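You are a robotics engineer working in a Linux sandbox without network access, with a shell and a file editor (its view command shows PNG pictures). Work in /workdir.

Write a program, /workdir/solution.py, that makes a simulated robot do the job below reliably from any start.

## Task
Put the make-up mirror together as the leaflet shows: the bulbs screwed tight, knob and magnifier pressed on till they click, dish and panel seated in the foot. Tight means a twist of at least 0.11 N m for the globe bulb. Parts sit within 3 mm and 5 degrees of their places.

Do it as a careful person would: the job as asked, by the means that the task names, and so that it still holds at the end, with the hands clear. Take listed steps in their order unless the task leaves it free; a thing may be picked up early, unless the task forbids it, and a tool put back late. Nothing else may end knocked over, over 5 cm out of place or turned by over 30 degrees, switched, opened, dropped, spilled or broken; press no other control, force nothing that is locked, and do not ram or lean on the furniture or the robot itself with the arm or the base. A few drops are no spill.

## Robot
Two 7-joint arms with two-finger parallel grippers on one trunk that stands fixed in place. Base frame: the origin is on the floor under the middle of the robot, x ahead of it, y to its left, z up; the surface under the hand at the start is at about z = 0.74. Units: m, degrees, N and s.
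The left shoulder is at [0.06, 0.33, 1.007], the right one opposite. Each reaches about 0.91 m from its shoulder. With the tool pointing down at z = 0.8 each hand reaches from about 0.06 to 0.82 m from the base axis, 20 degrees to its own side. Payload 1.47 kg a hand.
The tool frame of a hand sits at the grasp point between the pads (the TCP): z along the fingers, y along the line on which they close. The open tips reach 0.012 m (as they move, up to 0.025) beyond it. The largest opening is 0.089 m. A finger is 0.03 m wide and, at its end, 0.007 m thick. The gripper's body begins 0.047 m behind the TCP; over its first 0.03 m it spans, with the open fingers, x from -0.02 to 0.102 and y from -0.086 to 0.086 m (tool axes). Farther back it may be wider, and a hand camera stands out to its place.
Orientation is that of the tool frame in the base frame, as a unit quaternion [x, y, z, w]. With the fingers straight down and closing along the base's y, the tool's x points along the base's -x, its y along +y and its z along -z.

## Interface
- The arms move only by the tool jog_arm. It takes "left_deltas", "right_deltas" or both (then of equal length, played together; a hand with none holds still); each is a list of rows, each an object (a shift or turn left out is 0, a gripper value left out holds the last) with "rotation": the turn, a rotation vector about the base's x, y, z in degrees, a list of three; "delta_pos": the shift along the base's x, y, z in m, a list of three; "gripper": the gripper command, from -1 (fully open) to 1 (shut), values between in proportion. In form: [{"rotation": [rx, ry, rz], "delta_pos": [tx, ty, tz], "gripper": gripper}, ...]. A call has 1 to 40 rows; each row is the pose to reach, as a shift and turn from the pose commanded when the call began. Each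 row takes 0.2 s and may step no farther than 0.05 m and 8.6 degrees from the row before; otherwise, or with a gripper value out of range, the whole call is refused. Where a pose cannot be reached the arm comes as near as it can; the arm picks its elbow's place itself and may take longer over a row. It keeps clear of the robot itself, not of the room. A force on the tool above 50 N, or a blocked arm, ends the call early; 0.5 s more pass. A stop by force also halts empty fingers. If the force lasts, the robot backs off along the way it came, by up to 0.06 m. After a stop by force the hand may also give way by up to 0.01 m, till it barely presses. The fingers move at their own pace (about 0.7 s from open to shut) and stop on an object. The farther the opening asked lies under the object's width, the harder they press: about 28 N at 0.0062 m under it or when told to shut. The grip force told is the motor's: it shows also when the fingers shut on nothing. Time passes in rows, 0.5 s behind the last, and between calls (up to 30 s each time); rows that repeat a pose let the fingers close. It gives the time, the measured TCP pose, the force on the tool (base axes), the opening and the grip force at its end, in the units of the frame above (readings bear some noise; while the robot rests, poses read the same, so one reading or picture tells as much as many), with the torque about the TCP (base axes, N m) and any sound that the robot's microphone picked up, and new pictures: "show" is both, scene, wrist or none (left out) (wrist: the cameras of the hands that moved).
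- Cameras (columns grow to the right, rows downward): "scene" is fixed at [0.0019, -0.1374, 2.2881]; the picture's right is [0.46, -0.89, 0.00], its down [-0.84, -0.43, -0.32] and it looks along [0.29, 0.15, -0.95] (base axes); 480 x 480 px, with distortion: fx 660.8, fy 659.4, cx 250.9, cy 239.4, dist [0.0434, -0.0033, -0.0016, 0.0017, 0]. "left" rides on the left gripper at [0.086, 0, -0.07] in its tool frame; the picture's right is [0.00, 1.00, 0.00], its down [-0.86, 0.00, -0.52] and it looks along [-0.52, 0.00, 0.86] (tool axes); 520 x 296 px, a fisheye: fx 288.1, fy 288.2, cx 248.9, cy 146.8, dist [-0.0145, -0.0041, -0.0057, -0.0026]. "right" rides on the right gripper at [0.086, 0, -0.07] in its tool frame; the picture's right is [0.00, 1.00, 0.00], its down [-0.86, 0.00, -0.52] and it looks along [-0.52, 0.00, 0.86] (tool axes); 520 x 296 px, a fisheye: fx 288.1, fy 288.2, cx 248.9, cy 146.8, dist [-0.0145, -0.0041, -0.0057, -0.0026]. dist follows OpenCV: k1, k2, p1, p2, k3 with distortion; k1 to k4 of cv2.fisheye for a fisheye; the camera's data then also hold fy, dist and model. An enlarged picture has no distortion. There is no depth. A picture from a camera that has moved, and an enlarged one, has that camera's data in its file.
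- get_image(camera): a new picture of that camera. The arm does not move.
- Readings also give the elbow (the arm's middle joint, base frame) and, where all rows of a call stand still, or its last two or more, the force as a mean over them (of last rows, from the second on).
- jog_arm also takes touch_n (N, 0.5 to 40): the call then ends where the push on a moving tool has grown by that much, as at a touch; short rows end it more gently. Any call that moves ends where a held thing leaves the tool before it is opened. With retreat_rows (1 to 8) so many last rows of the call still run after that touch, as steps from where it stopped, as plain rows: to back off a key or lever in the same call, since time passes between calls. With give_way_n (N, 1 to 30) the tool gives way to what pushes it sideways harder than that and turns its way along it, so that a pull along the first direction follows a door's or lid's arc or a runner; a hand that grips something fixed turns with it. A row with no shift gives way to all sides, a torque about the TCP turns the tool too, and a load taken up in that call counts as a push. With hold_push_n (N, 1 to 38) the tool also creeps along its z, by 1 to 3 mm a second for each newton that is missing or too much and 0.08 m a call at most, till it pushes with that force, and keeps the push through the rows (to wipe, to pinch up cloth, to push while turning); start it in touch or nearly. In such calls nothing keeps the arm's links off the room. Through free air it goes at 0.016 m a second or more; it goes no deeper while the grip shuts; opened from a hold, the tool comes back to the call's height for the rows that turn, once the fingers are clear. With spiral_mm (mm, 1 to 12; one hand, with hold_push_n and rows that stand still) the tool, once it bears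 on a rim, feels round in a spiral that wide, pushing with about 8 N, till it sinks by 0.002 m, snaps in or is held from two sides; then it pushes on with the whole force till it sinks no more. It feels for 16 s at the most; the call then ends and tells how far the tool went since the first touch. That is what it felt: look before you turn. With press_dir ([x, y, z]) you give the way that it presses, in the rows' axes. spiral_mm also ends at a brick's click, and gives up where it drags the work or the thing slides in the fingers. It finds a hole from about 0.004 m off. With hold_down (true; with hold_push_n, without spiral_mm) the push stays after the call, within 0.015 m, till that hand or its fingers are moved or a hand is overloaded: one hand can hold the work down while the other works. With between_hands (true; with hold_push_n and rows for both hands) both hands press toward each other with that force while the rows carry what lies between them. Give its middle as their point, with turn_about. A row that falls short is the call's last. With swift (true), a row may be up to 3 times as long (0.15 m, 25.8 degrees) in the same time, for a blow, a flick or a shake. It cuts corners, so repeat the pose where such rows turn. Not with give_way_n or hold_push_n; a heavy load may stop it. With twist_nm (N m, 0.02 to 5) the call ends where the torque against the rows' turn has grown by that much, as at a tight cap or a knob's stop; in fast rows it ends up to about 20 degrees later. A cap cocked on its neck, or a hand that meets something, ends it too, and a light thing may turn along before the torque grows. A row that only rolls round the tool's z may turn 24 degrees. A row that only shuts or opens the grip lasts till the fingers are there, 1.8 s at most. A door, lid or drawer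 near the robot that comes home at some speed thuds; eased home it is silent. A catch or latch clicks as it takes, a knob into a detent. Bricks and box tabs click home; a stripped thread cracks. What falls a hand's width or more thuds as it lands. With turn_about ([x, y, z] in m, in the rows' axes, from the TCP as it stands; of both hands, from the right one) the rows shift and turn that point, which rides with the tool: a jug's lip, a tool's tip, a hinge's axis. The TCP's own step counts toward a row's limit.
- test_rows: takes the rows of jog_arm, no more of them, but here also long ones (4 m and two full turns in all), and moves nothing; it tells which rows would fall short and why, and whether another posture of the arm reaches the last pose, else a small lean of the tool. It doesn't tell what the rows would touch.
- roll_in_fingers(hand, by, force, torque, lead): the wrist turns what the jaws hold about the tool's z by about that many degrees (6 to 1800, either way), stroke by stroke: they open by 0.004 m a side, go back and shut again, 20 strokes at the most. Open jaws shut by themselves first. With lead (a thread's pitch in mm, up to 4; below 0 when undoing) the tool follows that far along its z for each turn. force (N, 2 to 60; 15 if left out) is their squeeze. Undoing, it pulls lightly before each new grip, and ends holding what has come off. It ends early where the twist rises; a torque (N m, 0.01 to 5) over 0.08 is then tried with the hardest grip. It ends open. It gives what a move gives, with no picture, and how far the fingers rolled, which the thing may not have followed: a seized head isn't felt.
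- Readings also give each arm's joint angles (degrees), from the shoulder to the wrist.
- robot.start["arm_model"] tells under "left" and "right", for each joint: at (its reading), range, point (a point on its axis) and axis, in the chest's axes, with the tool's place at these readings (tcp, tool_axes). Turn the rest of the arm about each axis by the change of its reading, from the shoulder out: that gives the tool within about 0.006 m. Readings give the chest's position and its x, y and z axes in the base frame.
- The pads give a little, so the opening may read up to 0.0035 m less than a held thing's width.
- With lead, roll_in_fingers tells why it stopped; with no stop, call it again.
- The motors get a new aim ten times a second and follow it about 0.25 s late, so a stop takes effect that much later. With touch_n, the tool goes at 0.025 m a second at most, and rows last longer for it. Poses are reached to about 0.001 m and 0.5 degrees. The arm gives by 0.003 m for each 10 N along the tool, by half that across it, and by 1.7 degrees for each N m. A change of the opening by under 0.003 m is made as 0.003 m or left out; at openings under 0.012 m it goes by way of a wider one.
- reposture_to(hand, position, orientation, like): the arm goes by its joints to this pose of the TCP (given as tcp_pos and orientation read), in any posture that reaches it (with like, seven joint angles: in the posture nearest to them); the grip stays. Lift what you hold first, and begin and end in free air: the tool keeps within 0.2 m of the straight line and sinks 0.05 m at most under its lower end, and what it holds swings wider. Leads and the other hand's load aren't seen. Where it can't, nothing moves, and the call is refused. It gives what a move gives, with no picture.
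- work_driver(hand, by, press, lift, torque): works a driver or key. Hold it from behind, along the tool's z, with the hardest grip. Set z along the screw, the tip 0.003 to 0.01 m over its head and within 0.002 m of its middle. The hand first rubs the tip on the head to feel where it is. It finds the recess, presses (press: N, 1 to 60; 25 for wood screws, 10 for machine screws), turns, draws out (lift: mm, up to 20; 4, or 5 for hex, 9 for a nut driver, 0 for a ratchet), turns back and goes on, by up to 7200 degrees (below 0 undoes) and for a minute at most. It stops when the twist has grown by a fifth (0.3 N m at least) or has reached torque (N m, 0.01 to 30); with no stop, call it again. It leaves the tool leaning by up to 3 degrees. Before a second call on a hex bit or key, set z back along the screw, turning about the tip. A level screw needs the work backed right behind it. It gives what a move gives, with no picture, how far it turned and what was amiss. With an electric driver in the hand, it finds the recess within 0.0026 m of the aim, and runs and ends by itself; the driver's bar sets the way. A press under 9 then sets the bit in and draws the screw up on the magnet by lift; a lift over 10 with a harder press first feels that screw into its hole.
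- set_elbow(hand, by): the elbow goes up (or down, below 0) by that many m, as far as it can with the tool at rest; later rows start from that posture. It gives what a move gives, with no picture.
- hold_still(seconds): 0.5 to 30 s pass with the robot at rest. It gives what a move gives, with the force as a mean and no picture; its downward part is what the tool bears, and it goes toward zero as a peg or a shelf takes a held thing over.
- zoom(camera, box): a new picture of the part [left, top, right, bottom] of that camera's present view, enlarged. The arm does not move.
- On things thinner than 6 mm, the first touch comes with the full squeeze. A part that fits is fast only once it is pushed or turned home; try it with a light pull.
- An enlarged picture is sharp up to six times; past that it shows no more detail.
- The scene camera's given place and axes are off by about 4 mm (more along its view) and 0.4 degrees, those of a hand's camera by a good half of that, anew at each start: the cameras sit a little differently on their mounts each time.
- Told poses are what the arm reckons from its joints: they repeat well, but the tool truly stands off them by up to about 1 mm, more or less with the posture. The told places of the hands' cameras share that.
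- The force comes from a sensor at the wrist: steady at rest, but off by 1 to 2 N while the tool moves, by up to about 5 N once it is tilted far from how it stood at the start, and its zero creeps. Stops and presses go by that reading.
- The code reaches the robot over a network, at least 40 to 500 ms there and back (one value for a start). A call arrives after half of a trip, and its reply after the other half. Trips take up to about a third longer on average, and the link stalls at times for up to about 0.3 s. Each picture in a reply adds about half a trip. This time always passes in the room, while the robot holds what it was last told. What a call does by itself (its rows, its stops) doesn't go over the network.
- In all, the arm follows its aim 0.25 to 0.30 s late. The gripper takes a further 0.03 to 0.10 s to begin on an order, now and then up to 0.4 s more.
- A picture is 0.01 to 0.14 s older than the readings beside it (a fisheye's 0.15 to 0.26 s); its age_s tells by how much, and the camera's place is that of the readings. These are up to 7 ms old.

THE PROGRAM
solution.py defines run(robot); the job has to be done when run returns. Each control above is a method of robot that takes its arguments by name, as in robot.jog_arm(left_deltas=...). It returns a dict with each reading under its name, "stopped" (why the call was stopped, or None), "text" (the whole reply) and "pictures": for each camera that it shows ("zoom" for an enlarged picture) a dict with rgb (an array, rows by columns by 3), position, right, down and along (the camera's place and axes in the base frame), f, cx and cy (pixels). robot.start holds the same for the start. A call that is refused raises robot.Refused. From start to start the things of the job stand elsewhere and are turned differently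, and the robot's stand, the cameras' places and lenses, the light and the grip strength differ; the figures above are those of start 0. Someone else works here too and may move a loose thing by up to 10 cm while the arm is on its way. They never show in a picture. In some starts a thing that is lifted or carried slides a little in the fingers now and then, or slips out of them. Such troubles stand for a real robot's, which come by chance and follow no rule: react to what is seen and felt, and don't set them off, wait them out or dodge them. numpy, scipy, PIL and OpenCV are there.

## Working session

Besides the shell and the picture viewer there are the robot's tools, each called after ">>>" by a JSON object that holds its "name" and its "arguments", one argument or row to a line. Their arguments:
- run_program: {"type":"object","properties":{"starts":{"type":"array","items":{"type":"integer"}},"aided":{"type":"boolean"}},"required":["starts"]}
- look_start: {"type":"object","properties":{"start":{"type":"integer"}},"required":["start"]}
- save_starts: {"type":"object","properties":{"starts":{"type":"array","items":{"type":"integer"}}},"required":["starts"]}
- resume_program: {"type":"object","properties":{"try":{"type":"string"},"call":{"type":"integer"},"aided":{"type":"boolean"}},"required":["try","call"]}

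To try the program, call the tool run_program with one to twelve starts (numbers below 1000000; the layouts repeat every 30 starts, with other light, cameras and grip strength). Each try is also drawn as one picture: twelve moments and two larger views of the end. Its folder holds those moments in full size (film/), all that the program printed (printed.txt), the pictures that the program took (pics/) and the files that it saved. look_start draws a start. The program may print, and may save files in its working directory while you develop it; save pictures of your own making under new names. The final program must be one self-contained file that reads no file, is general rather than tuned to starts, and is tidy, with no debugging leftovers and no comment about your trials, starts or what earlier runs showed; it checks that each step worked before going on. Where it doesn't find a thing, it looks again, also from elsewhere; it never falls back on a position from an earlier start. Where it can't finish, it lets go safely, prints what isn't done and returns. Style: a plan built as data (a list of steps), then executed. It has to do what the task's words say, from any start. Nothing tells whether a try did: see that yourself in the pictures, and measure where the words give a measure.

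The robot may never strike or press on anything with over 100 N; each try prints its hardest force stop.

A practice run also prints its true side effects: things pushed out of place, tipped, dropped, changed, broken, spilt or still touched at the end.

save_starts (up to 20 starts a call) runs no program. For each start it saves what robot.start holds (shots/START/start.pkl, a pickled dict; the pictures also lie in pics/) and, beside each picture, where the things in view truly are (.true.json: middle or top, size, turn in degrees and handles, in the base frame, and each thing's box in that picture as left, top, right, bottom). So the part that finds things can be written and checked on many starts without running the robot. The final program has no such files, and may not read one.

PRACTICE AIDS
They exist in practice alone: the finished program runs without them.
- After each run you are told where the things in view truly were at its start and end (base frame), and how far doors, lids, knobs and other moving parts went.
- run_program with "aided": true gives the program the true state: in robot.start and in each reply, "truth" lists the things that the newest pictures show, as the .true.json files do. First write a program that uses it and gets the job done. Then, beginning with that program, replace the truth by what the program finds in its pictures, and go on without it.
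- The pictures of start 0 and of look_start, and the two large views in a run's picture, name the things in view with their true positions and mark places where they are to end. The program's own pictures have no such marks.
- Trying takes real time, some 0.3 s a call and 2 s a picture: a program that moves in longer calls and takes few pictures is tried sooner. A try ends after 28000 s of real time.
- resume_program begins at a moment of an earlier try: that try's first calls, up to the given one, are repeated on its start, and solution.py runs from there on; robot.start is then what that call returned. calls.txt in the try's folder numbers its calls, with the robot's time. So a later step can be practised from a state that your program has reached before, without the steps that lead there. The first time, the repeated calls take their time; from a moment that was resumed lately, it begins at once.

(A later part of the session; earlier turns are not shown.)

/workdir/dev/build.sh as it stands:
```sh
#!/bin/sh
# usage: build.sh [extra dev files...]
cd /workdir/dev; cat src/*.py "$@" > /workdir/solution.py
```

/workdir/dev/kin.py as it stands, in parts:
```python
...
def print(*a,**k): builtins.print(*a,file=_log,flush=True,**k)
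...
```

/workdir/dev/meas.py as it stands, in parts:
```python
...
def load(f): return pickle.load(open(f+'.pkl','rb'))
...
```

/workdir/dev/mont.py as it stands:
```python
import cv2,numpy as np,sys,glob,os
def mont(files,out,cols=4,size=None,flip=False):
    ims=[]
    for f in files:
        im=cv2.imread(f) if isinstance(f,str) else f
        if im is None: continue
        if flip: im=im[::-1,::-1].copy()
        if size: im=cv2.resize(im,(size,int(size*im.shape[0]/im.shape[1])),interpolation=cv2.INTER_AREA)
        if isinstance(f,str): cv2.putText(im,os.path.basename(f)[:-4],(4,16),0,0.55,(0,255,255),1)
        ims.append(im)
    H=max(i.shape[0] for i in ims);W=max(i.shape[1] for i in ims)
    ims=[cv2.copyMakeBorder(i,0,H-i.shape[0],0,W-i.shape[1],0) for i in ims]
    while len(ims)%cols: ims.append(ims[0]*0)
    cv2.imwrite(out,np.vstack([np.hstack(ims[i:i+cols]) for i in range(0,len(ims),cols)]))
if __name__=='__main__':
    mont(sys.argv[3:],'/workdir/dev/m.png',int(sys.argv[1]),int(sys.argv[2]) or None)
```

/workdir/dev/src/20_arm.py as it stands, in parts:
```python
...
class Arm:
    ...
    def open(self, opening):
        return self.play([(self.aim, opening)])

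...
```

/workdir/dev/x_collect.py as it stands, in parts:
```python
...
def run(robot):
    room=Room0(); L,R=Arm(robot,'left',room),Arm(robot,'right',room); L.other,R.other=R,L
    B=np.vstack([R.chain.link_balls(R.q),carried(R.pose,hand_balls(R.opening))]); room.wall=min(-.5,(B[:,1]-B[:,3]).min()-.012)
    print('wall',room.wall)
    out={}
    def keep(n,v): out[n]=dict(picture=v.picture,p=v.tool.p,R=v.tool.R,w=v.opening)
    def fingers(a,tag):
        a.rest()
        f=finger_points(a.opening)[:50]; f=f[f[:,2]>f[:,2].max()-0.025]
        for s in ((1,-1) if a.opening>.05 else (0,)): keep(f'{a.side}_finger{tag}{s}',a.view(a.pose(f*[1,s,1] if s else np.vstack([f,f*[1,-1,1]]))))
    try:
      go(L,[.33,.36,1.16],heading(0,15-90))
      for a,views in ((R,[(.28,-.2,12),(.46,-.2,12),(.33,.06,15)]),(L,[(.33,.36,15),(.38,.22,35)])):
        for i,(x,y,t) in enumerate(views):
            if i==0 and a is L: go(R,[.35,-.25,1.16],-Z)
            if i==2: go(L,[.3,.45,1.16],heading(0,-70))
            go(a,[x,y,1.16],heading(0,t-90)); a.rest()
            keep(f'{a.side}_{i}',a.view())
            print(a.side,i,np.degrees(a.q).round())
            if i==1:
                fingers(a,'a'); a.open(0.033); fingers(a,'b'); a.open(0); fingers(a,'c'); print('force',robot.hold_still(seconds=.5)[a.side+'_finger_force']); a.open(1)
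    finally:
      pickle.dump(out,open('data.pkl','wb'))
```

>>> {"name": "run_program", "arguments": {
  "starts": [0,1,2,3,4,5,6,7,8,9]
}}

```text
start 0: the program ran to its end; ended at 57 s after 40 calls; force stops 0; side effects: none; picture: runs/016_start0/film.png
truly, at the start (base frame, m): mirror foot middle [0.395, 0.127, 0.762], turned -104.0 degrees; mirror panel middle [0.377, 0.424, 0.782], turned -68.0 degrees; pink ring dish middle [0.362, -0.177, 0.756], turned 0.0 degrees; globe bulb middle [0.312, -0.049, 0.771], turned 90.0 degrees; globe bulb middle [0.374, -0.049, 0.771], turned 90.0 degrees; globe bulb middle [0.436, -0.049, 0.771], turned 90.0 degrees; globe bulb middle [0.539, -0.135, 0.756], turned 175.0 degrees; globe bulb middle [0.433, -0.317, 0.756], turned -161.0 degrees; globe bulb middle [0.436, -0.106, 0.771], turned 90.0 degrees; dimmer knob middle [0.296, -0.177, 0.752], turned 90.0 degrees; round magnifier middle [0.449, -0.189, 0.751], turned -53.0 degrees; mirror leaflet middle [0.73, 0.202, 0.873], turned -85.0 degrees; blue parts tray middle [0.374, -0.121, 0.749], turned -90.0 degrees; foam mirror rest middle [0.39, 0.43, 0.755], turned -68.0 degrees
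truly, at the end (base frame, m): mirror foot middle [0.395, 0.127, 0.762], turned -104.0 degrees; mirror panel middle [0.377, 0.424, 0.782], turned -68.0 degrees; pink ring dish middle [0.362, -0.177, 0.756], turned 0.0 degrees; globe bulb middle [0.312, -0.049, 0.771], turned 90.0 degrees; globe bulb middle [0.374, -0.049, 0.771], turned 90.0 degrees; globe bulb middle [0.436, -0.049, 0.771], turned 90.0 degrees; globe bulb middle [0.539, -0.135, 0.756], turned 175.0 degrees; globe bulb middle [0.433, -0.317, 0.756], turned -161.0 degrees; globe bulb middle [0.436, -0.106, 0.771], turned 90.0 degrees; dimmer knob middle [0.296, -0.177, 0.752], turned 90.0 degrees; round magnifier middle [0.449, -0.189, 0.751], turned -53.0 degrees; blue parts tray middle [0.374, -0.121, 0.749], turned -90.0 degrees; mirror leaflet middle [0.73, 0.202, 0.873], turned -85.0 degrees
wall -0.5
right 0 [ -12.  -21.   26.  117.   13.  100. -169.]
right 1 [   0.   17.   17.   78.    0.  104. -163.]
force 22.5
right 2 [  31.   18.   16.   77.    7.   96. -133.]
left 0 [-38. -16.  29. 113.   5.  98. 169.]
left 1 [   2.  -14.   12.  111.    2.   79. -167.]
force 22.8

start 1: the program ran to its end; ended at 54 s after 40 calls; force stops 0; side effects: none; picture: runs/016_start1/film.png
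truly, at the start (base frame, m): mirror foot middle [0.459, 0.134, 0.762], turned 82.0 degrees; mirror panel middle [0.381, 0.404, 0.782], turned -76.0 degrees; pink ring dish middle [0.549, -0.167, 0.756], turned 111.0 degrees; globe bulb middle [0.383, -0.066, 0.771], turned 98.0 degrees; globe bulb middle [0.445, -0.058, 0.771], turned 98.0 degrees; globe bulb middle [0.506, -0.05, 0.771], turned 98.0 degrees; globe bulb middle [0.485, -0.204, 0.76], turned 96.0 degrees; globe bulb middle [0.55, -0.27, 0.756], turned -100.0 degrees; globe bulb middle [0.371, -0.216, 0.758], turned 85.0 degrees; dimmer knob middle [0.384, -0.194, 0.752], turned 97.0 degrees; round magnifier middle [0.483, -0.301, 0.747], turned 172.0 degrees; blue parts tray middle [0.454, -0.129, 0.749], turned -82.0 degrees; mirror leaflet middle [0.791, 0.174, 0.873], turned -93.0 degrees; foam mirror rest middle [0.395, 0.408, 0.755], turned -76.0 degrees
truly, at the end (base frame, m): mirror foot middle [0.459, 0.134, 0.762], turned 82.0 degrees; mirror panel middle [0.381, 0.404, 0.782], turned -76.0 degrees; pink ring dish middle [0.549, -0.167, 0.756], turned 111.0 degrees; globe bulb middle [0.383, -0.066, 0.771], turned 98.0 degrees; globe bulb middle [0.445, -0.058, 0.771], turned 98.0 degrees; globe bulb middle [0.506, -0.05, 0.771], turned 98.0 degrees; globe bulb middle [0.485, -0.204, 0.76], turned 96.0 degrees; globe bulb middle [0.55, -0.27, 0.756], turned -100.0 degrees; globe bulb middle [0.371, -0.216, 0.758], turned 85.0 degrees; dimmer knob middle [0.384, -0.194, 0.752], turned 97.0 degrees; round magnifier middle [0.483, -0.301, 0.747], turned 172.0 degrees; blue parts tray middle [0.454, -0.129, 0.749], turned -82.0 degrees; mirror leaflet middle [0.791, 0.174, 0.873], turned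 -93.0 degrees
wall -0.5
right 0 [ -12.  -20.   26.  117.   13.  100. -168.]
right 1 [   1.   17.   15.   78.    1.  104. -163.]
force 22.8
right 2 [  31.   18.   17.   77.    7.   97. -133.]
left 0 [-38. -17.  29. 113.   5.  97. 169.]
left 1 [   1.  -14.   13.  111.    2.   79. -167.]
force 20.6

start 2: the program ran to its end; ended at 59 s after 40 calls; force stops 0; side effects: none; picture: runs/016_start2/film.png
truly, at the start (base frame, m): mirror foot middle [0.415, 0.155, 0.762], turned 173.0 degrees; mirror panel middle [0.425, 0.371, 0.782], turned -92.0 degrees; pink ring dish middle [0.543, -0.112, 0.752], turned 103.0 degrees; globe bulb middle [0.325, -0.035, 0.771], turned 87.0 degrees; globe bulb middle [0.387, -0.038, 0.771], turned 87.0 degrees; globe bulb middle [0.449, -0.042, 0.771], turned 87.0 degrees; globe bulb middle [0.357, -0.171, 0.76], turned -80.0 degrees; globe bulb middle [0.334, -0.273, 0.756], turned 136.0 degrees; globe bulb middle [0.383, -0.096, 0.771], turned -109.0 degrees; dimmer knob middle [0.302, -0.162, 0.752], turned 87.0 degrees; round magnifier middle [0.446, -0.17, 0.751], turned 87.0 degrees; blue parts tray middle [0.383, -0.11, 0.749], turned -93.0 degrees; mirror leaflet middle [0.715, 0.177, 0.873], turned -96.0 degrees; foam mirror rest middle [0.439, 0.37, 0.755], turned -92.0 degrees
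truly, at the end (base frame, m): mirror foot middle [0.415, 0.155, 0.762], turned 173.0 degrees; mirror panel middle [0.425, 0.371, 0.782], turned -92.0 degrees; pink ring dish middle [0.543, -0.112, 0.752], turned 103.0 degrees; globe bulb middle [0.325, -0.035, 0.771], turned 87.0 degrees; globe bulb middle [0.387, -0.038, 0.771], turned 87.0 degrees; globe bulb middle [0.449, -0.042, 0.771], turned 87.0 degrees; globe bulb middle [0.357, -0.171, 0.76], turned -80.0 degrees; globe bulb middle [0.334, -0.273, 0.756], turned 136.0 degrees; globe bulb middle [0.383, -0.096, 0.771], turned -109.0 degrees; dimmer knob middle [0.302, -0.162, 0.752], turned 87.0 degrees; round magnifier middle [0.446, -0.17, 0.751], turned 87.0 degrees; blue parts tray middle [0.383, -0.11, 0.749], turned -93.0 degrees; mirror leaflet middle [0.715, 0.177, 0.873], turned -96.0 degrees
wall -0.5022366726231192
right 0 [   4.  -18.   13.  117.    9.   99. -164.]
right 1 [  12.   17.    2.   77.    4.  104. -166.]
force 22.2
right 2 [  45.   17.   -2.   77.   12.   97. -136.]
left 0 [-38. -17.  29. 113.   5.  97. 169.]
left 1 [   1.  -14.   13.  111.    2.   79. -167.]
force 20.8

start 3: the program ran to its end; ended at 50 s after 40 calls; force stops 0; side effects: none; picture: runs/016_start3/film.png
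truly, at the start (base frame, m): mirror foot middle [0.46, 0.117, 0.762], turned -131.0 degrees; mirror panel middle [0.535, 0.366, 0.782], turned -87.0 degrees; pink ring dish middle [0.606, -0.258, 0.752], turned -158.0 degrees; globe bulb middle [0.436, -0.053, 0.771], turned 90.0 degrees; globe bulb middle [0.498, -0.053, 0.771], turned 90.0 degrees; globe bulb middle [0.56, -0.053, 0.771], turned 90.0 degrees; globe bulb middle [0.637, -0.18, 0.756], turned 96.0 degrees; globe bulb middle [0.568, -0.154, 0.76], turned 158.0 degrees; globe bulb middle [0.47, -0.184, 0.76], turned -8.0 degrees; dimmer knob middle [0.42, -0.181, 0.752], turned 90.0 degrees; round magnifier middle [0.48, -0.296, 0.747], turned 15.0 degrees; blue parts tray middle [0.498, -0.125, 0.749], turned -90.0 degrees; mirror leaflet middle [0.82, 0.099, 0.873], turned -98.0 degrees
truly, at the end (base frame, m): mirror foot middle [0.46, 0.117, 0.762], turned -131.0 degrees; mirror panel middle [0.535, 0.366, 0.782], turned -87.0 degrees; pink ring dish middle [0.606, -0.258, 0.752], turned -158.0 degrees; globe bulb middle [0.436, -0.053, 0.771], turned 90.0 degrees; globe bulb middle [0.498, -0.053, 0.771], turned 90.0 degrees; globe bulb middle [0.56, -0.053, 0.771], turned 90.0 degrees; globe bulb middle [0.637, -0.18, 0.756], turned 96.0 degrees; globe bulb middle [0.568, -0.154, 0.76], turned 158.0 degrees; globe bulb middle [0.47, -0.184, 0.76], turned -8.0 degrees; dimmer knob middle [0.42, -0.181, 0.752], turned 90.0 degrees; round magnifier middle [0.48, -0.296, 0.747], turned 15.0 degrees; blue parts tray middle [0.498, -0.125, 0.749], turned -90.0 degrees
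wall -0.5039841972307427
right 0 [   4.  -18.   13.  117.    9.   99. -164.]
right 1 [  12.   17.    2.   77.    4.  104. -166.]
force 20.6
right 2 [  45.   18.   -2.   77.   12.   97. -136.]
left 0 [-38. -17.  29. 113.   5.  97. 168.]
left 1 [   1.  -14.   13.  111.    2.   79. -167.]
force 22.3

start 4: the program ran to its end; ended at 55 s after 40 calls; force stops 0; side effects: none; picture: runs/016_start4/film.png
truly, at the start (base frame, m): mirror foot middle [0.463, 0.131, 0.762], turned -73.0 degrees; mirror panel middle [0.424, 0.408, 0.782], turned -108.0 degrees; pink ring dish middle [0.573, -0.257, 0.752], turned 58.0 degrees; globe bulb middle [0.386, -0.053, 0.771], turned 90.0 degrees; globe bulb middle [0.448, -0.053, 0.771], turned 90.0 degrees; globe bulb middle [0.51, -0.053, 0.771], turned 90.0 degrees; globe bulb middle [0.619, -0.069, 0.754], turned -33.0 degrees; globe bulb middle [0.417, -0.171, 0.761], turned -92.0 degrees; globe bulb middle [0.424, -0.319, 0.757], turned 69.0 degrees; dimmer knob middle [0.37, -0.181, 0.752], turned 90.0 degrees; round magnifier middle [0.514, -0.181, 0.751], turned 90.0 degrees; blue parts tray middle [0.448, -0.125, 0.749], turned -90.0 degrees; mirror leaflet middle [0.764, 0.072, 0.873], turned -80.0 degrees; foam mirror rest middle [0.437, 0.403, 0.755], turned -108.0 degrees
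truly, at the end (base frame, m): mirror foot middle [0.463, 0.131, 0.762], turned -73.0 degrees; mirror panel middle [0.424, 0.408, 0.782], turned -108.0 degrees; pink ring dish middle [0.573, -0.257, 0.752], turned 58.0 degrees; globe bulb middle [0.386, -0.053, 0.771], turned 90.0 degrees; globe bulb middle [0.448, -0.053, 0.771], turned 90.0 degrees; globe bulb middle [0.51, -0.053, 0.771], turned 90.0 degrees; globe bulb middle [0.619, -0.069, 0.754], turned -33.0 degrees; globe bulb middle [0.417, -0.171, 0.761], turned -92.0 degrees; globe bulb middle [0.424, -0.319, 0.757], turned 69.0 degrees; dimmer knob middle [0.37, -0.181, 0.752], turned 90.0 degrees; round magnifier middle [0.514, -0.181, 0.751], turned 90.0 degrees; blue parts tray middle [0.448, -0.125, 0.749], turned -90.0 degrees; foam mirror rest middle [0.437, 0.403, 0.755], turned -108.0 degrees; mirror leaflet middle [0.764, 0.072, 0.873], turned -80.0 degrees
wall -0.5
right 0 [ -12.  -20.   26.  117.   13.  100. -168.]
right 1 [   0.   17.   16.   78.    1.  104. -163.]
force 21.1
right 2 [  31.   18.   17.   77.    7.   96. -133.]
left 0 [-39. -16.  29. 113.   5.  97. 168.]
left 1 [   3.  -14.   11.  110.    2.   79. -166.]
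force 20.7

start 5: the program ran to its end; ended at 68 s after 40 calls; force stops 0; side effects: none; picture: runs/016_start5/film.png
truly, at the start (base frame, m): mirror foot middle [0.482, -0.005, 0.762], turned 20.0 degrees; mirror panel middle [0.502, 0.262, 0.782], turned -73.0 degrees; pink ring dish middle [0.646, -0.195, 0.752], turned -32.0 degrees; globe bulb middle [0.436, -0.153, 0.771], turned 90.0 degrees; globe bulb middle [0.498, -0.153, 0.771], turned 90.0 degrees; globe bulb middle [0.56, -0.153, 0.771], turned 90.0 degrees; globe bulb middle [0.472, -0.251, 0.76], turned -37.0 degrees; globe bulb middle [0.492, -0.376, 0.754], turned -99.0 degrees; globe bulb middle [0.41, -0.383, 0.754], turned -93.0 degrees; dimmer knob middle [0.42, -0.281, 0.752], turned 90.0 degrees; round magnifier middle [0.554, -0.409, 0.747], turned 92.0 degrees; blue parts tray middle [0.498, -0.225, 0.749], turned -90.0 degrees; foam mirror rest middle [0.515, 0.266, 0.755], turned -73.0 degrees; mirror leaflet middle [0.834, -0.016, 0.873], turned -103.0 degrees
truly, at the end (base frame, m): mirror foot middle [0.482, -0.005, 0.762], turned 20.0 degrees; mirror panel middle [0.502, 0.262, 0.782], turned -73.0 degrees; pink ring dish middle [0.646, -0.195, 0.752], turned -32.0 degrees; globe bulb middle [0.436, -0.153, 0.771], turned 90.0 degrees; globe bulb middle [0.498, -0.153, 0.771], turned 90.0 degrees; globe bulb middle [0.56, -0.153, 0.771], turned 90.0 degrees; globe bulb middle [0.472, -0.251, 0.76], turned -37.0 degrees; globe bulb middle [0.492, -0.376, 0.754], turned -99.0 degrees; globe bulb middle [0.41, -0.383, 0.754], turned -93.0 degrees; dimmer knob middle [0.42, -0.281, 0.752], turned 90.0 degrees; round magnifier middle [0.554,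 -0.409, 0.747], turned 92.0 degrees; blue parts tray middle [0.498, -0.225, 0.749], turned -90.0 degrees
wall -0.5746321428571428
right 0 [ -11.  -20.   26.  117.   12.  100. -168.]
right 1 [   0.   17.   16.   78.    1.  104. -163.]
force 22.8
right 2 [  31.   18.   17.   77.    7.   97. -133.]
left 0 [-38. -17.  29. 113.   5.  97. 169.]
left 1 [  -0.  -14.   13.  111.    3.   79. -167.]
force 22.8

start 6: the program ran to its end; ended at 62 s after 40 calls; force stops 0; side effects: none; picture: runs/016_start6/film.png
truly, at the start (base frame, m): mirror foot middle [0.464, 0.086, 0.762], turned 30.0 degrees; mirror panel middle [0.432, 0.344, 0.782], turned -103.0 degrees; pink ring dish middle [0.507, -0.222, 0.756], turned 102.0 degrees; globe bulb middle [0.386, -0.103, 0.771], turned 90.0 degrees; globe bulb middle [0.448, -0.103, 0.771], turned 90.0 degrees; globe bulb middle [0.51, -0.103, 0.771], turned 90.0 degrees; globe bulb middle [0.386, -0.16, 0.771], turned 90.0 degrees; globe bulb middle [0.406, -0.328, 0.756], turned -38.0 degrees; globe bulb middle [0.428, -0.238, 0.76], turned 102.0 degrees; dimmer knob middle [0.37, -0.231, 0.752], turned 90.0 degrees; round magnifier middle [0.592, -0.258, 0.747], turned -97.0 degrees; blue parts tray middle [0.448, -0.175, 0.749], turned -90.0 degrees; mirror leaflet middle [0.758, 0.055, 0.873], turned -83.0 degrees; foam mirror rest middle [0.446, 0.341, 0.755], turned -103.0 degrees
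truly, at the end (base frame, m): mirror foot middle [0.464, 0.086, 0.762], turned 30.0 degrees; mirror panel middle [0.432, 0.344, 0.782], turned -103.0 degrees; pink ring dish middle [0.507, -0.222, 0.756], turned 102.0 degrees; globe bulb middle [0.386, -0.103, 0.771], turned 90.0 degrees; globe bulb middle [0.448, -0.103, 0.771], turned 90.0 degrees; globe bulb middle [0.51, -0.103, 0.771], turned 90.0 degrees; globe bulb middle [0.386, -0.16, 0.771], turned 90.0 degrees; globe bulb middle [0.406, -0.328, 0.756], turned -38.0 degrees; globe bulb middle [0.428, -0.238, 0.76], turned 102.0 degrees; dimmer knob middle [0.37, -0.231, 0.752], turned 90.0 degrees; round magnifier middle [0.592, -0.258, 0.747], turned -97.0 degrees; blue parts tray middle [0.448, -0.175, 0.749], turned -90.0 degrees; foam mirror rest middle [0.446, 0.341, 0.755], turned -103.0 degrees; mirror leaflet middle [0.758, 0.055, 0.873], turned -83.0 degrees
wall -0.5
right 0 [ -12.  -20.   26.  117.   12.  100. -168.]
right 1 [   1.   18.   16.   77.    1.  104. -163.]
force 22.4
right 2 [  30.   18.   17.   77.    6.   96. -133.]
left 0 [-38. -17.  29. 113.   5.  97. 169.]
left 1 [   0.  -14.   13.  111.    2.   79. -167.]
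force 22.3

start 7: the program ran to its end; ended at 55 s after 40 calls; force stops 0; side effects: none; picture: runs/016_start7/film.png
truly, at the start (base frame, m): mirror foot middle [0.612, 0.186, 0.762], turned 2.0 degrees; mirror panel middle [0.508, 0.398, 0.782], turned -96.0 degrees; pink ring dish middle [0.565, -0.158, 0.756], turned -39.0 degrees; globe bulb middle [0.474, -0.042, 0.771], turned 94.0 degrees; globe bulb middle [0.536, -0.037, 0.771], turned 94.0 degrees; globe bulb middle [0.597, -0.032, 0.771], turned 94.0 degrees; globe bulb middle [0.478, -0.099, 0.771], turned 94.0 degrees; globe bulb middle [0.59, -0.274, 0.756], turned -100.0 degrees; globe bulb middle [0.634, -0.142, 0.76], turned 117.0 degrees; dimmer knob middle [0.468, -0.171, 0.752], turned 94.0 degrees; round magnifier middle [0.504, -0.29, 0.747], turned -26.0 degrees; foam mirror rest middle [0.522, 0.397, 0.755], turned -96.0 degrees; blue parts tray middle [0.541, -0.109, 0.749], turned -86.0 degrees
truly, at the end (base frame, m): mirror foot middle [0.612, 0.186, 0.762], turned 2.0 degrees; mirror panel middle [0.508, 0.398, 0.782], turned -96.0 degrees; pink ring dish middle [0.565, -0.158, 0.756], turned -39.0 degrees; globe bulb middle [0.474, -0.042, 0.771], turned 94.0 degrees; globe bulb middle [0.536, -0.037, 0.771], turned 94.0 degrees; globe bulb middle [0.597, -0.032, 0.771], turned 94.0 degrees; globe bulb middle [0.478, -0.099, 0.771], turned 94.0 degrees; globe bulb middle [0.59, -0.274, 0.756], turned -100.0 degrees; globe bulb middle [0.634, -0.142, 0.76], turned 117.0 degrees; dimmer knob middle [0.468, -0.171, 0.752], turned 94.0 degrees; round magnifier middle [0.504, -0.29, 0.747], turned -26.0 degrees; blue parts tray middle [0.541, -0.109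, 0.749], turned -86.0 degrees; foam mirror rest middle [0.522, 0.397, 0.755], turned -96.0 degrees
wall -0.5
right 0 [ -12.  -20.   26.  117.   13.  100. -168.]
right 1 [  -1.   17.   18.   78.    0.  104. -163.]
force 22.5
right 2 [  30.   18.   17.   77.    6.   97. -132.]
left 0 [-38. -17.  29. 113.   5.  97. 169.]
left 1 [   0.  -14.   13.  111.    2.   79. -167.]
force 22.9

start 8: the program ran to its end; ended at 52 s after 40 calls; force stops 0; side effects: none; picture: runs/016_start8/film.png
truly, at the start (base frame, m): mirror foot middle [0.392, 0.128, 0.762], turned -132.0 degrees; mirror panel middle [0.425, 0.43, 0.782], turned -76.0 degrees; pink ring dish middle [0.386, -0.181, 0.756], turned 0.0 degrees; globe bulb middle [0.336, -0.053, 0.771], turned 90.0 degrees; globe bulb middle [0.398, -0.053, 0.771], turned 90.0 degrees; globe bulb middle [0.46, -0.053, 0.771], turned 90.0 degrees; globe bulb middle [0.491, -0.272, 0.756], turned 36.0 degrees; globe bulb middle [0.398, -0.11, 0.771], turned 90.0 degrees; globe bulb middle [0.46, -0.11, 0.771], turned 90.0 degrees; dimmer knob middle [0.32, -0.181, 0.752], turned 90.0 degrees; round magnifier middle [0.544, -0.14, 0.747], turned -13.0 degrees; mirror leaflet middle [0.722, 0.193, 0.873], turned -83.0 degrees; blue parts tray middle [0.398, -0.125, 0.749], turned -90.0 degrees; foam mirror rest middle [0.438, 0.434, 0.755], turned -76.0 degrees
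truly, at the end (base frame, m): mirror foot middle [0.392, 0.128, 0.762], turned -132.0 degrees; mirror panel middle [0.425, 0.43, 0.782], turned -76.0 degrees; pink ring dish middle [0.386, -0.181, 0.756], turned 0.0 degrees; globe bulb middle [0.336, -0.053, 0.771], turned 90.0 degrees; globe bulb middle [0.398, -0.053, 0.771], turned 90.0 degrees; globe bulb middle [0.46, -0.053, 0.771], turned 90.0 degrees; globe bulb middle [0.491, -0.272, 0.756], turned 36.0 degrees; globe bulb middle [0.398, -0.11, 0.771], turned 90.0 degrees; globe bulb middle [0.46, -0.11, 0.771], turned 90.0 degrees; dimmer knob middle [0.32, -0.181, 0.752], turned 90.0 degrees; round magnifier middle [0.544, -0.14, 0.747], turned -13.0 degrees; blue parts tray middle [0.398, -0.125, 0.749], turned -90.0 degrees; mirror leaflet middle [0.722, 0.193, 0.873], turned -83.0 degrees; foam mirror rest middle [0.438, 0.434, 0.755], turned -76.0 degrees
wall -0.5055981961757445
right 0 [   4.  -19.   14.  117.    9.   99. -164.]
right 1 [  12.   17.    2.   77.    4.  104. -166.]
force 22.7
right 2 [  45.   18.   -1.   77.   12.   97. -136.]
left 0 [-38. -17.  29. 113.   5.  97. 168.]
left 1 [   0.  -14.   13.  111.    2.   79. -167.]
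force 22.4

start 9: the program ran to its end; ended at 57 s after 40 calls; force stops 0; side effects: none; picture: runs/016_start9/film.png
truly, at the start (base frame, m): mirror foot middle [0.369, 0.09, 0.762], turned -85.0 degrees; mirror panel middle [0.367, 0.348, 0.782], turned -91.0 degrees; pink ring dish middle [0.418, -0.365, 0.752], turned -116.0 degrees; globe bulb middle [0.336, -0.103, 0.771], turned 90.0 degrees; globe bulb middle [0.398, -0.103, 0.771], turned 90.0 degrees; globe bulb middle [0.46, -0.103, 0.771], turned 90.0 degrees; globe bulb middle [0.539, -0.255, 0.756], turned -131.0 degrees; globe bulb middle [0.514, -0.324, 0.756], turned 12.0 degrees; globe bulb middle [0.396, -0.311, 0.754], turned -109.0 degrees; dimmer knob middle [0.32, -0.231, 0.752], turned 90.0 degrees; round magnifier middle [0.41, -0.224, 0.751], turned 97.0 degrees; mirror leaflet middle [0.708, 0.012, 0.873], turned -83.0 degrees; blue parts tray middle [0.398, -0.175, 0.749], turned -90.0 degrees
truly, at the end (base frame, m): mirror foot middle [0.369, 0.09, 0.762], turned -85.0 degrees; mirror panel middle [0.367, 0.348, 0.782], turned -91.0 degrees; pink ring dish middle [0.418, -0.365, 0.752], turned -116.0 degrees; globe bulb middle [0.336, -0.103, 0.771], turned 90.0 degrees; globe bulb middle [0.398, -0.103, 0.771], turned 90.0 degrees; globe bulb middle [0.46, -0.103, 0.771], turned 90.0 degrees; globe bulb middle [0.539, -0.255, 0.756], turned -131.0 degrees; globe bulb middle [0.514, -0.324, 0.756], turned 12.0 degrees; globe bulb middle [0.396, -0.311, 0.754], turned -109.0 degrees; dimmer knob middle [0.32, -0.231, 0.752], turned 90.0 degrees; round magnifier middle [0.41, -0.224, 0.751], turned 97.0 degrees; blue parts tray middle [0.398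, -0.175, 0.749], turned -90.0 degrees; mirror leaflet middle [0.708, 0.012, 0.873], turned -83.0 degrees
wall -0.5
right 0 [ -12.  -20.   26.  117.   12.  100. -168.]
right 1 [   0.   17.   16.   78.    1.  104. -163.]
force 22.5
right 2 [  31.   18.   17.   77.    7.   96. -133.]
left 0 [-38. -17.  29. 113.   5.  97. 168.]
left 1 [   3.  -14.   11.  111.    2.   79. -167.]
force 22.5
```

```bash
cd /workdir/dev; sed -i "/print(a.side,i/d; /print('wall'/d; s/ print('force',robot.hold_still(seconds=.5)\[a.side+'_finger_force'\]);//" x_collect.py; sh build.sh x_collect.py; ls ../runs/016_start0 ../runs/016_start0/pics | head -40; cat > show.py <<'E'
import pickle,sys,glob,cv2,numpy as np
from mont import mont
def data(s): return pickle.load(open(sorted(glob.glob(f'/workdir/runs/01[67]_start{s}/data.pkl'))[-1],'rb'))
if __name__=='__main__':
    d=data(0); print({k:v['picture']['rgb'].shape for k,v in d.items()}); print({k:v for k,v in d['right_fingera1']['picture'].items() if k!='rgb'})
    ims=[]
    for s in map(int,sys.argv[1:]):
        d=data(s); ims+=[d[k]['picture']['rgb'][...,::-1].copy() for k in('right_0','right_1','right_2','left_0','left_1')]+[np.zeros((296,520,3),np.uint8)]
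    mont(ims,'m.png',3,flip=True)
E
python3 show.py 0 7
```

```text
../runs/016_start0:
calls.txt
data.pkl
film
film.png
pics
printed.txt
solution.py

../runs/016_start0/pics:
000_left.json
000_left.png
000_right.json
000_right.png
000_scene.json
000_scene.png
005_right.json
005_right.png
008_right.json
008_right.png
011_zoom.json
011_zoom.png
012_zoom.json
012_zoom.png
015_zoom.json
015_zoom.png
019_zoom.json
019_zoom.png
026_right.json
026_right.png
031_left.json
031_left.png
035_left.json
035_left.png
037_zoom.json
037_zoom.png
038_zoom.json
038_zoom.png
042_zoom.json
042_zoom.png
{'right_0': (296, 520, 3), 'right_1': (296, 520, 3), 'right_fingera1': (520, 520, 3), 'right_fingera-1': (520, 520, 3), 'right_fingerb0': (520, 520, 3), 'right_fingerc0': (520, 520, 3), 'right_2': (296, 520, 3), 'left_0': (296, 520, 3), 'left_1': (296, 520, 3), 'left_fingera1': (520, 520, 3), 'left_fingera-1': (520, 520, 3), 'left_fingerb0': (520, 520, 3), 'left_fingerc0': (520, 520, 3)}
{'position': array([ 0.4599, -0.2007,  1.1593]), 'right': array([-0.002,  1.   , -0.001]), 'down': array([0.9782, 0.0022, 0.208 ]), 'along': array([ 2.080e-01, -6.000e-04, -9.782e-01]), 'f': 1194.4, 'cx': -326.5, 'cy': -170.8, 'age_s': 0.178}
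```

View /workdir/dev/m.png

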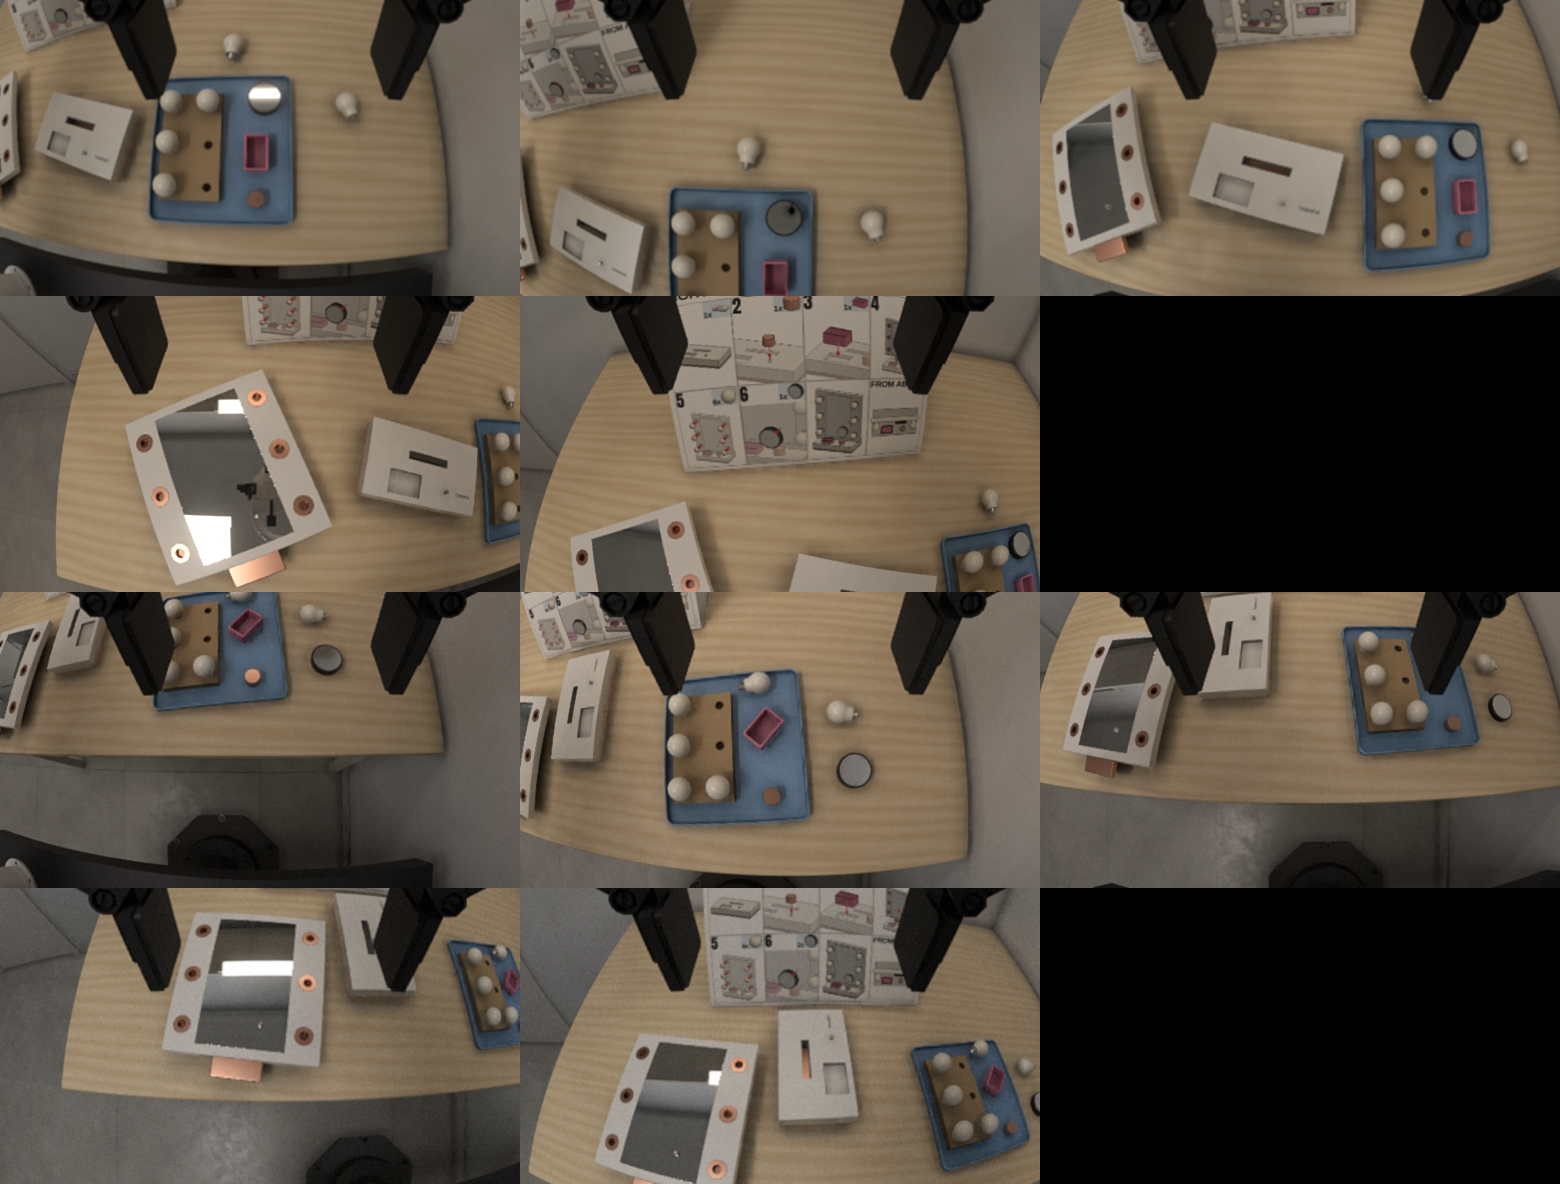

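```bash
cd /workdir/dev; python3 - <<'E'
from show import *
ims=[]
for s,side in((0,'right'),(7,'left')):
    d=data(s)
    for k in ('a-1','a1','b0','c0'):
        im=d[f'{side}_finger{k}']['picture']['rgb'][...,::-1]; print(d[f'{side}_finger{k}']['w'])
        ims.append((255*(im/255.)**0.55).astype(np.uint8))
mont(ims,'m.png',4,size=400)
E
```

```text
0.0888
0.0888
0.0328
0.0
0.0888
0.0888
0.0328
0.0
```

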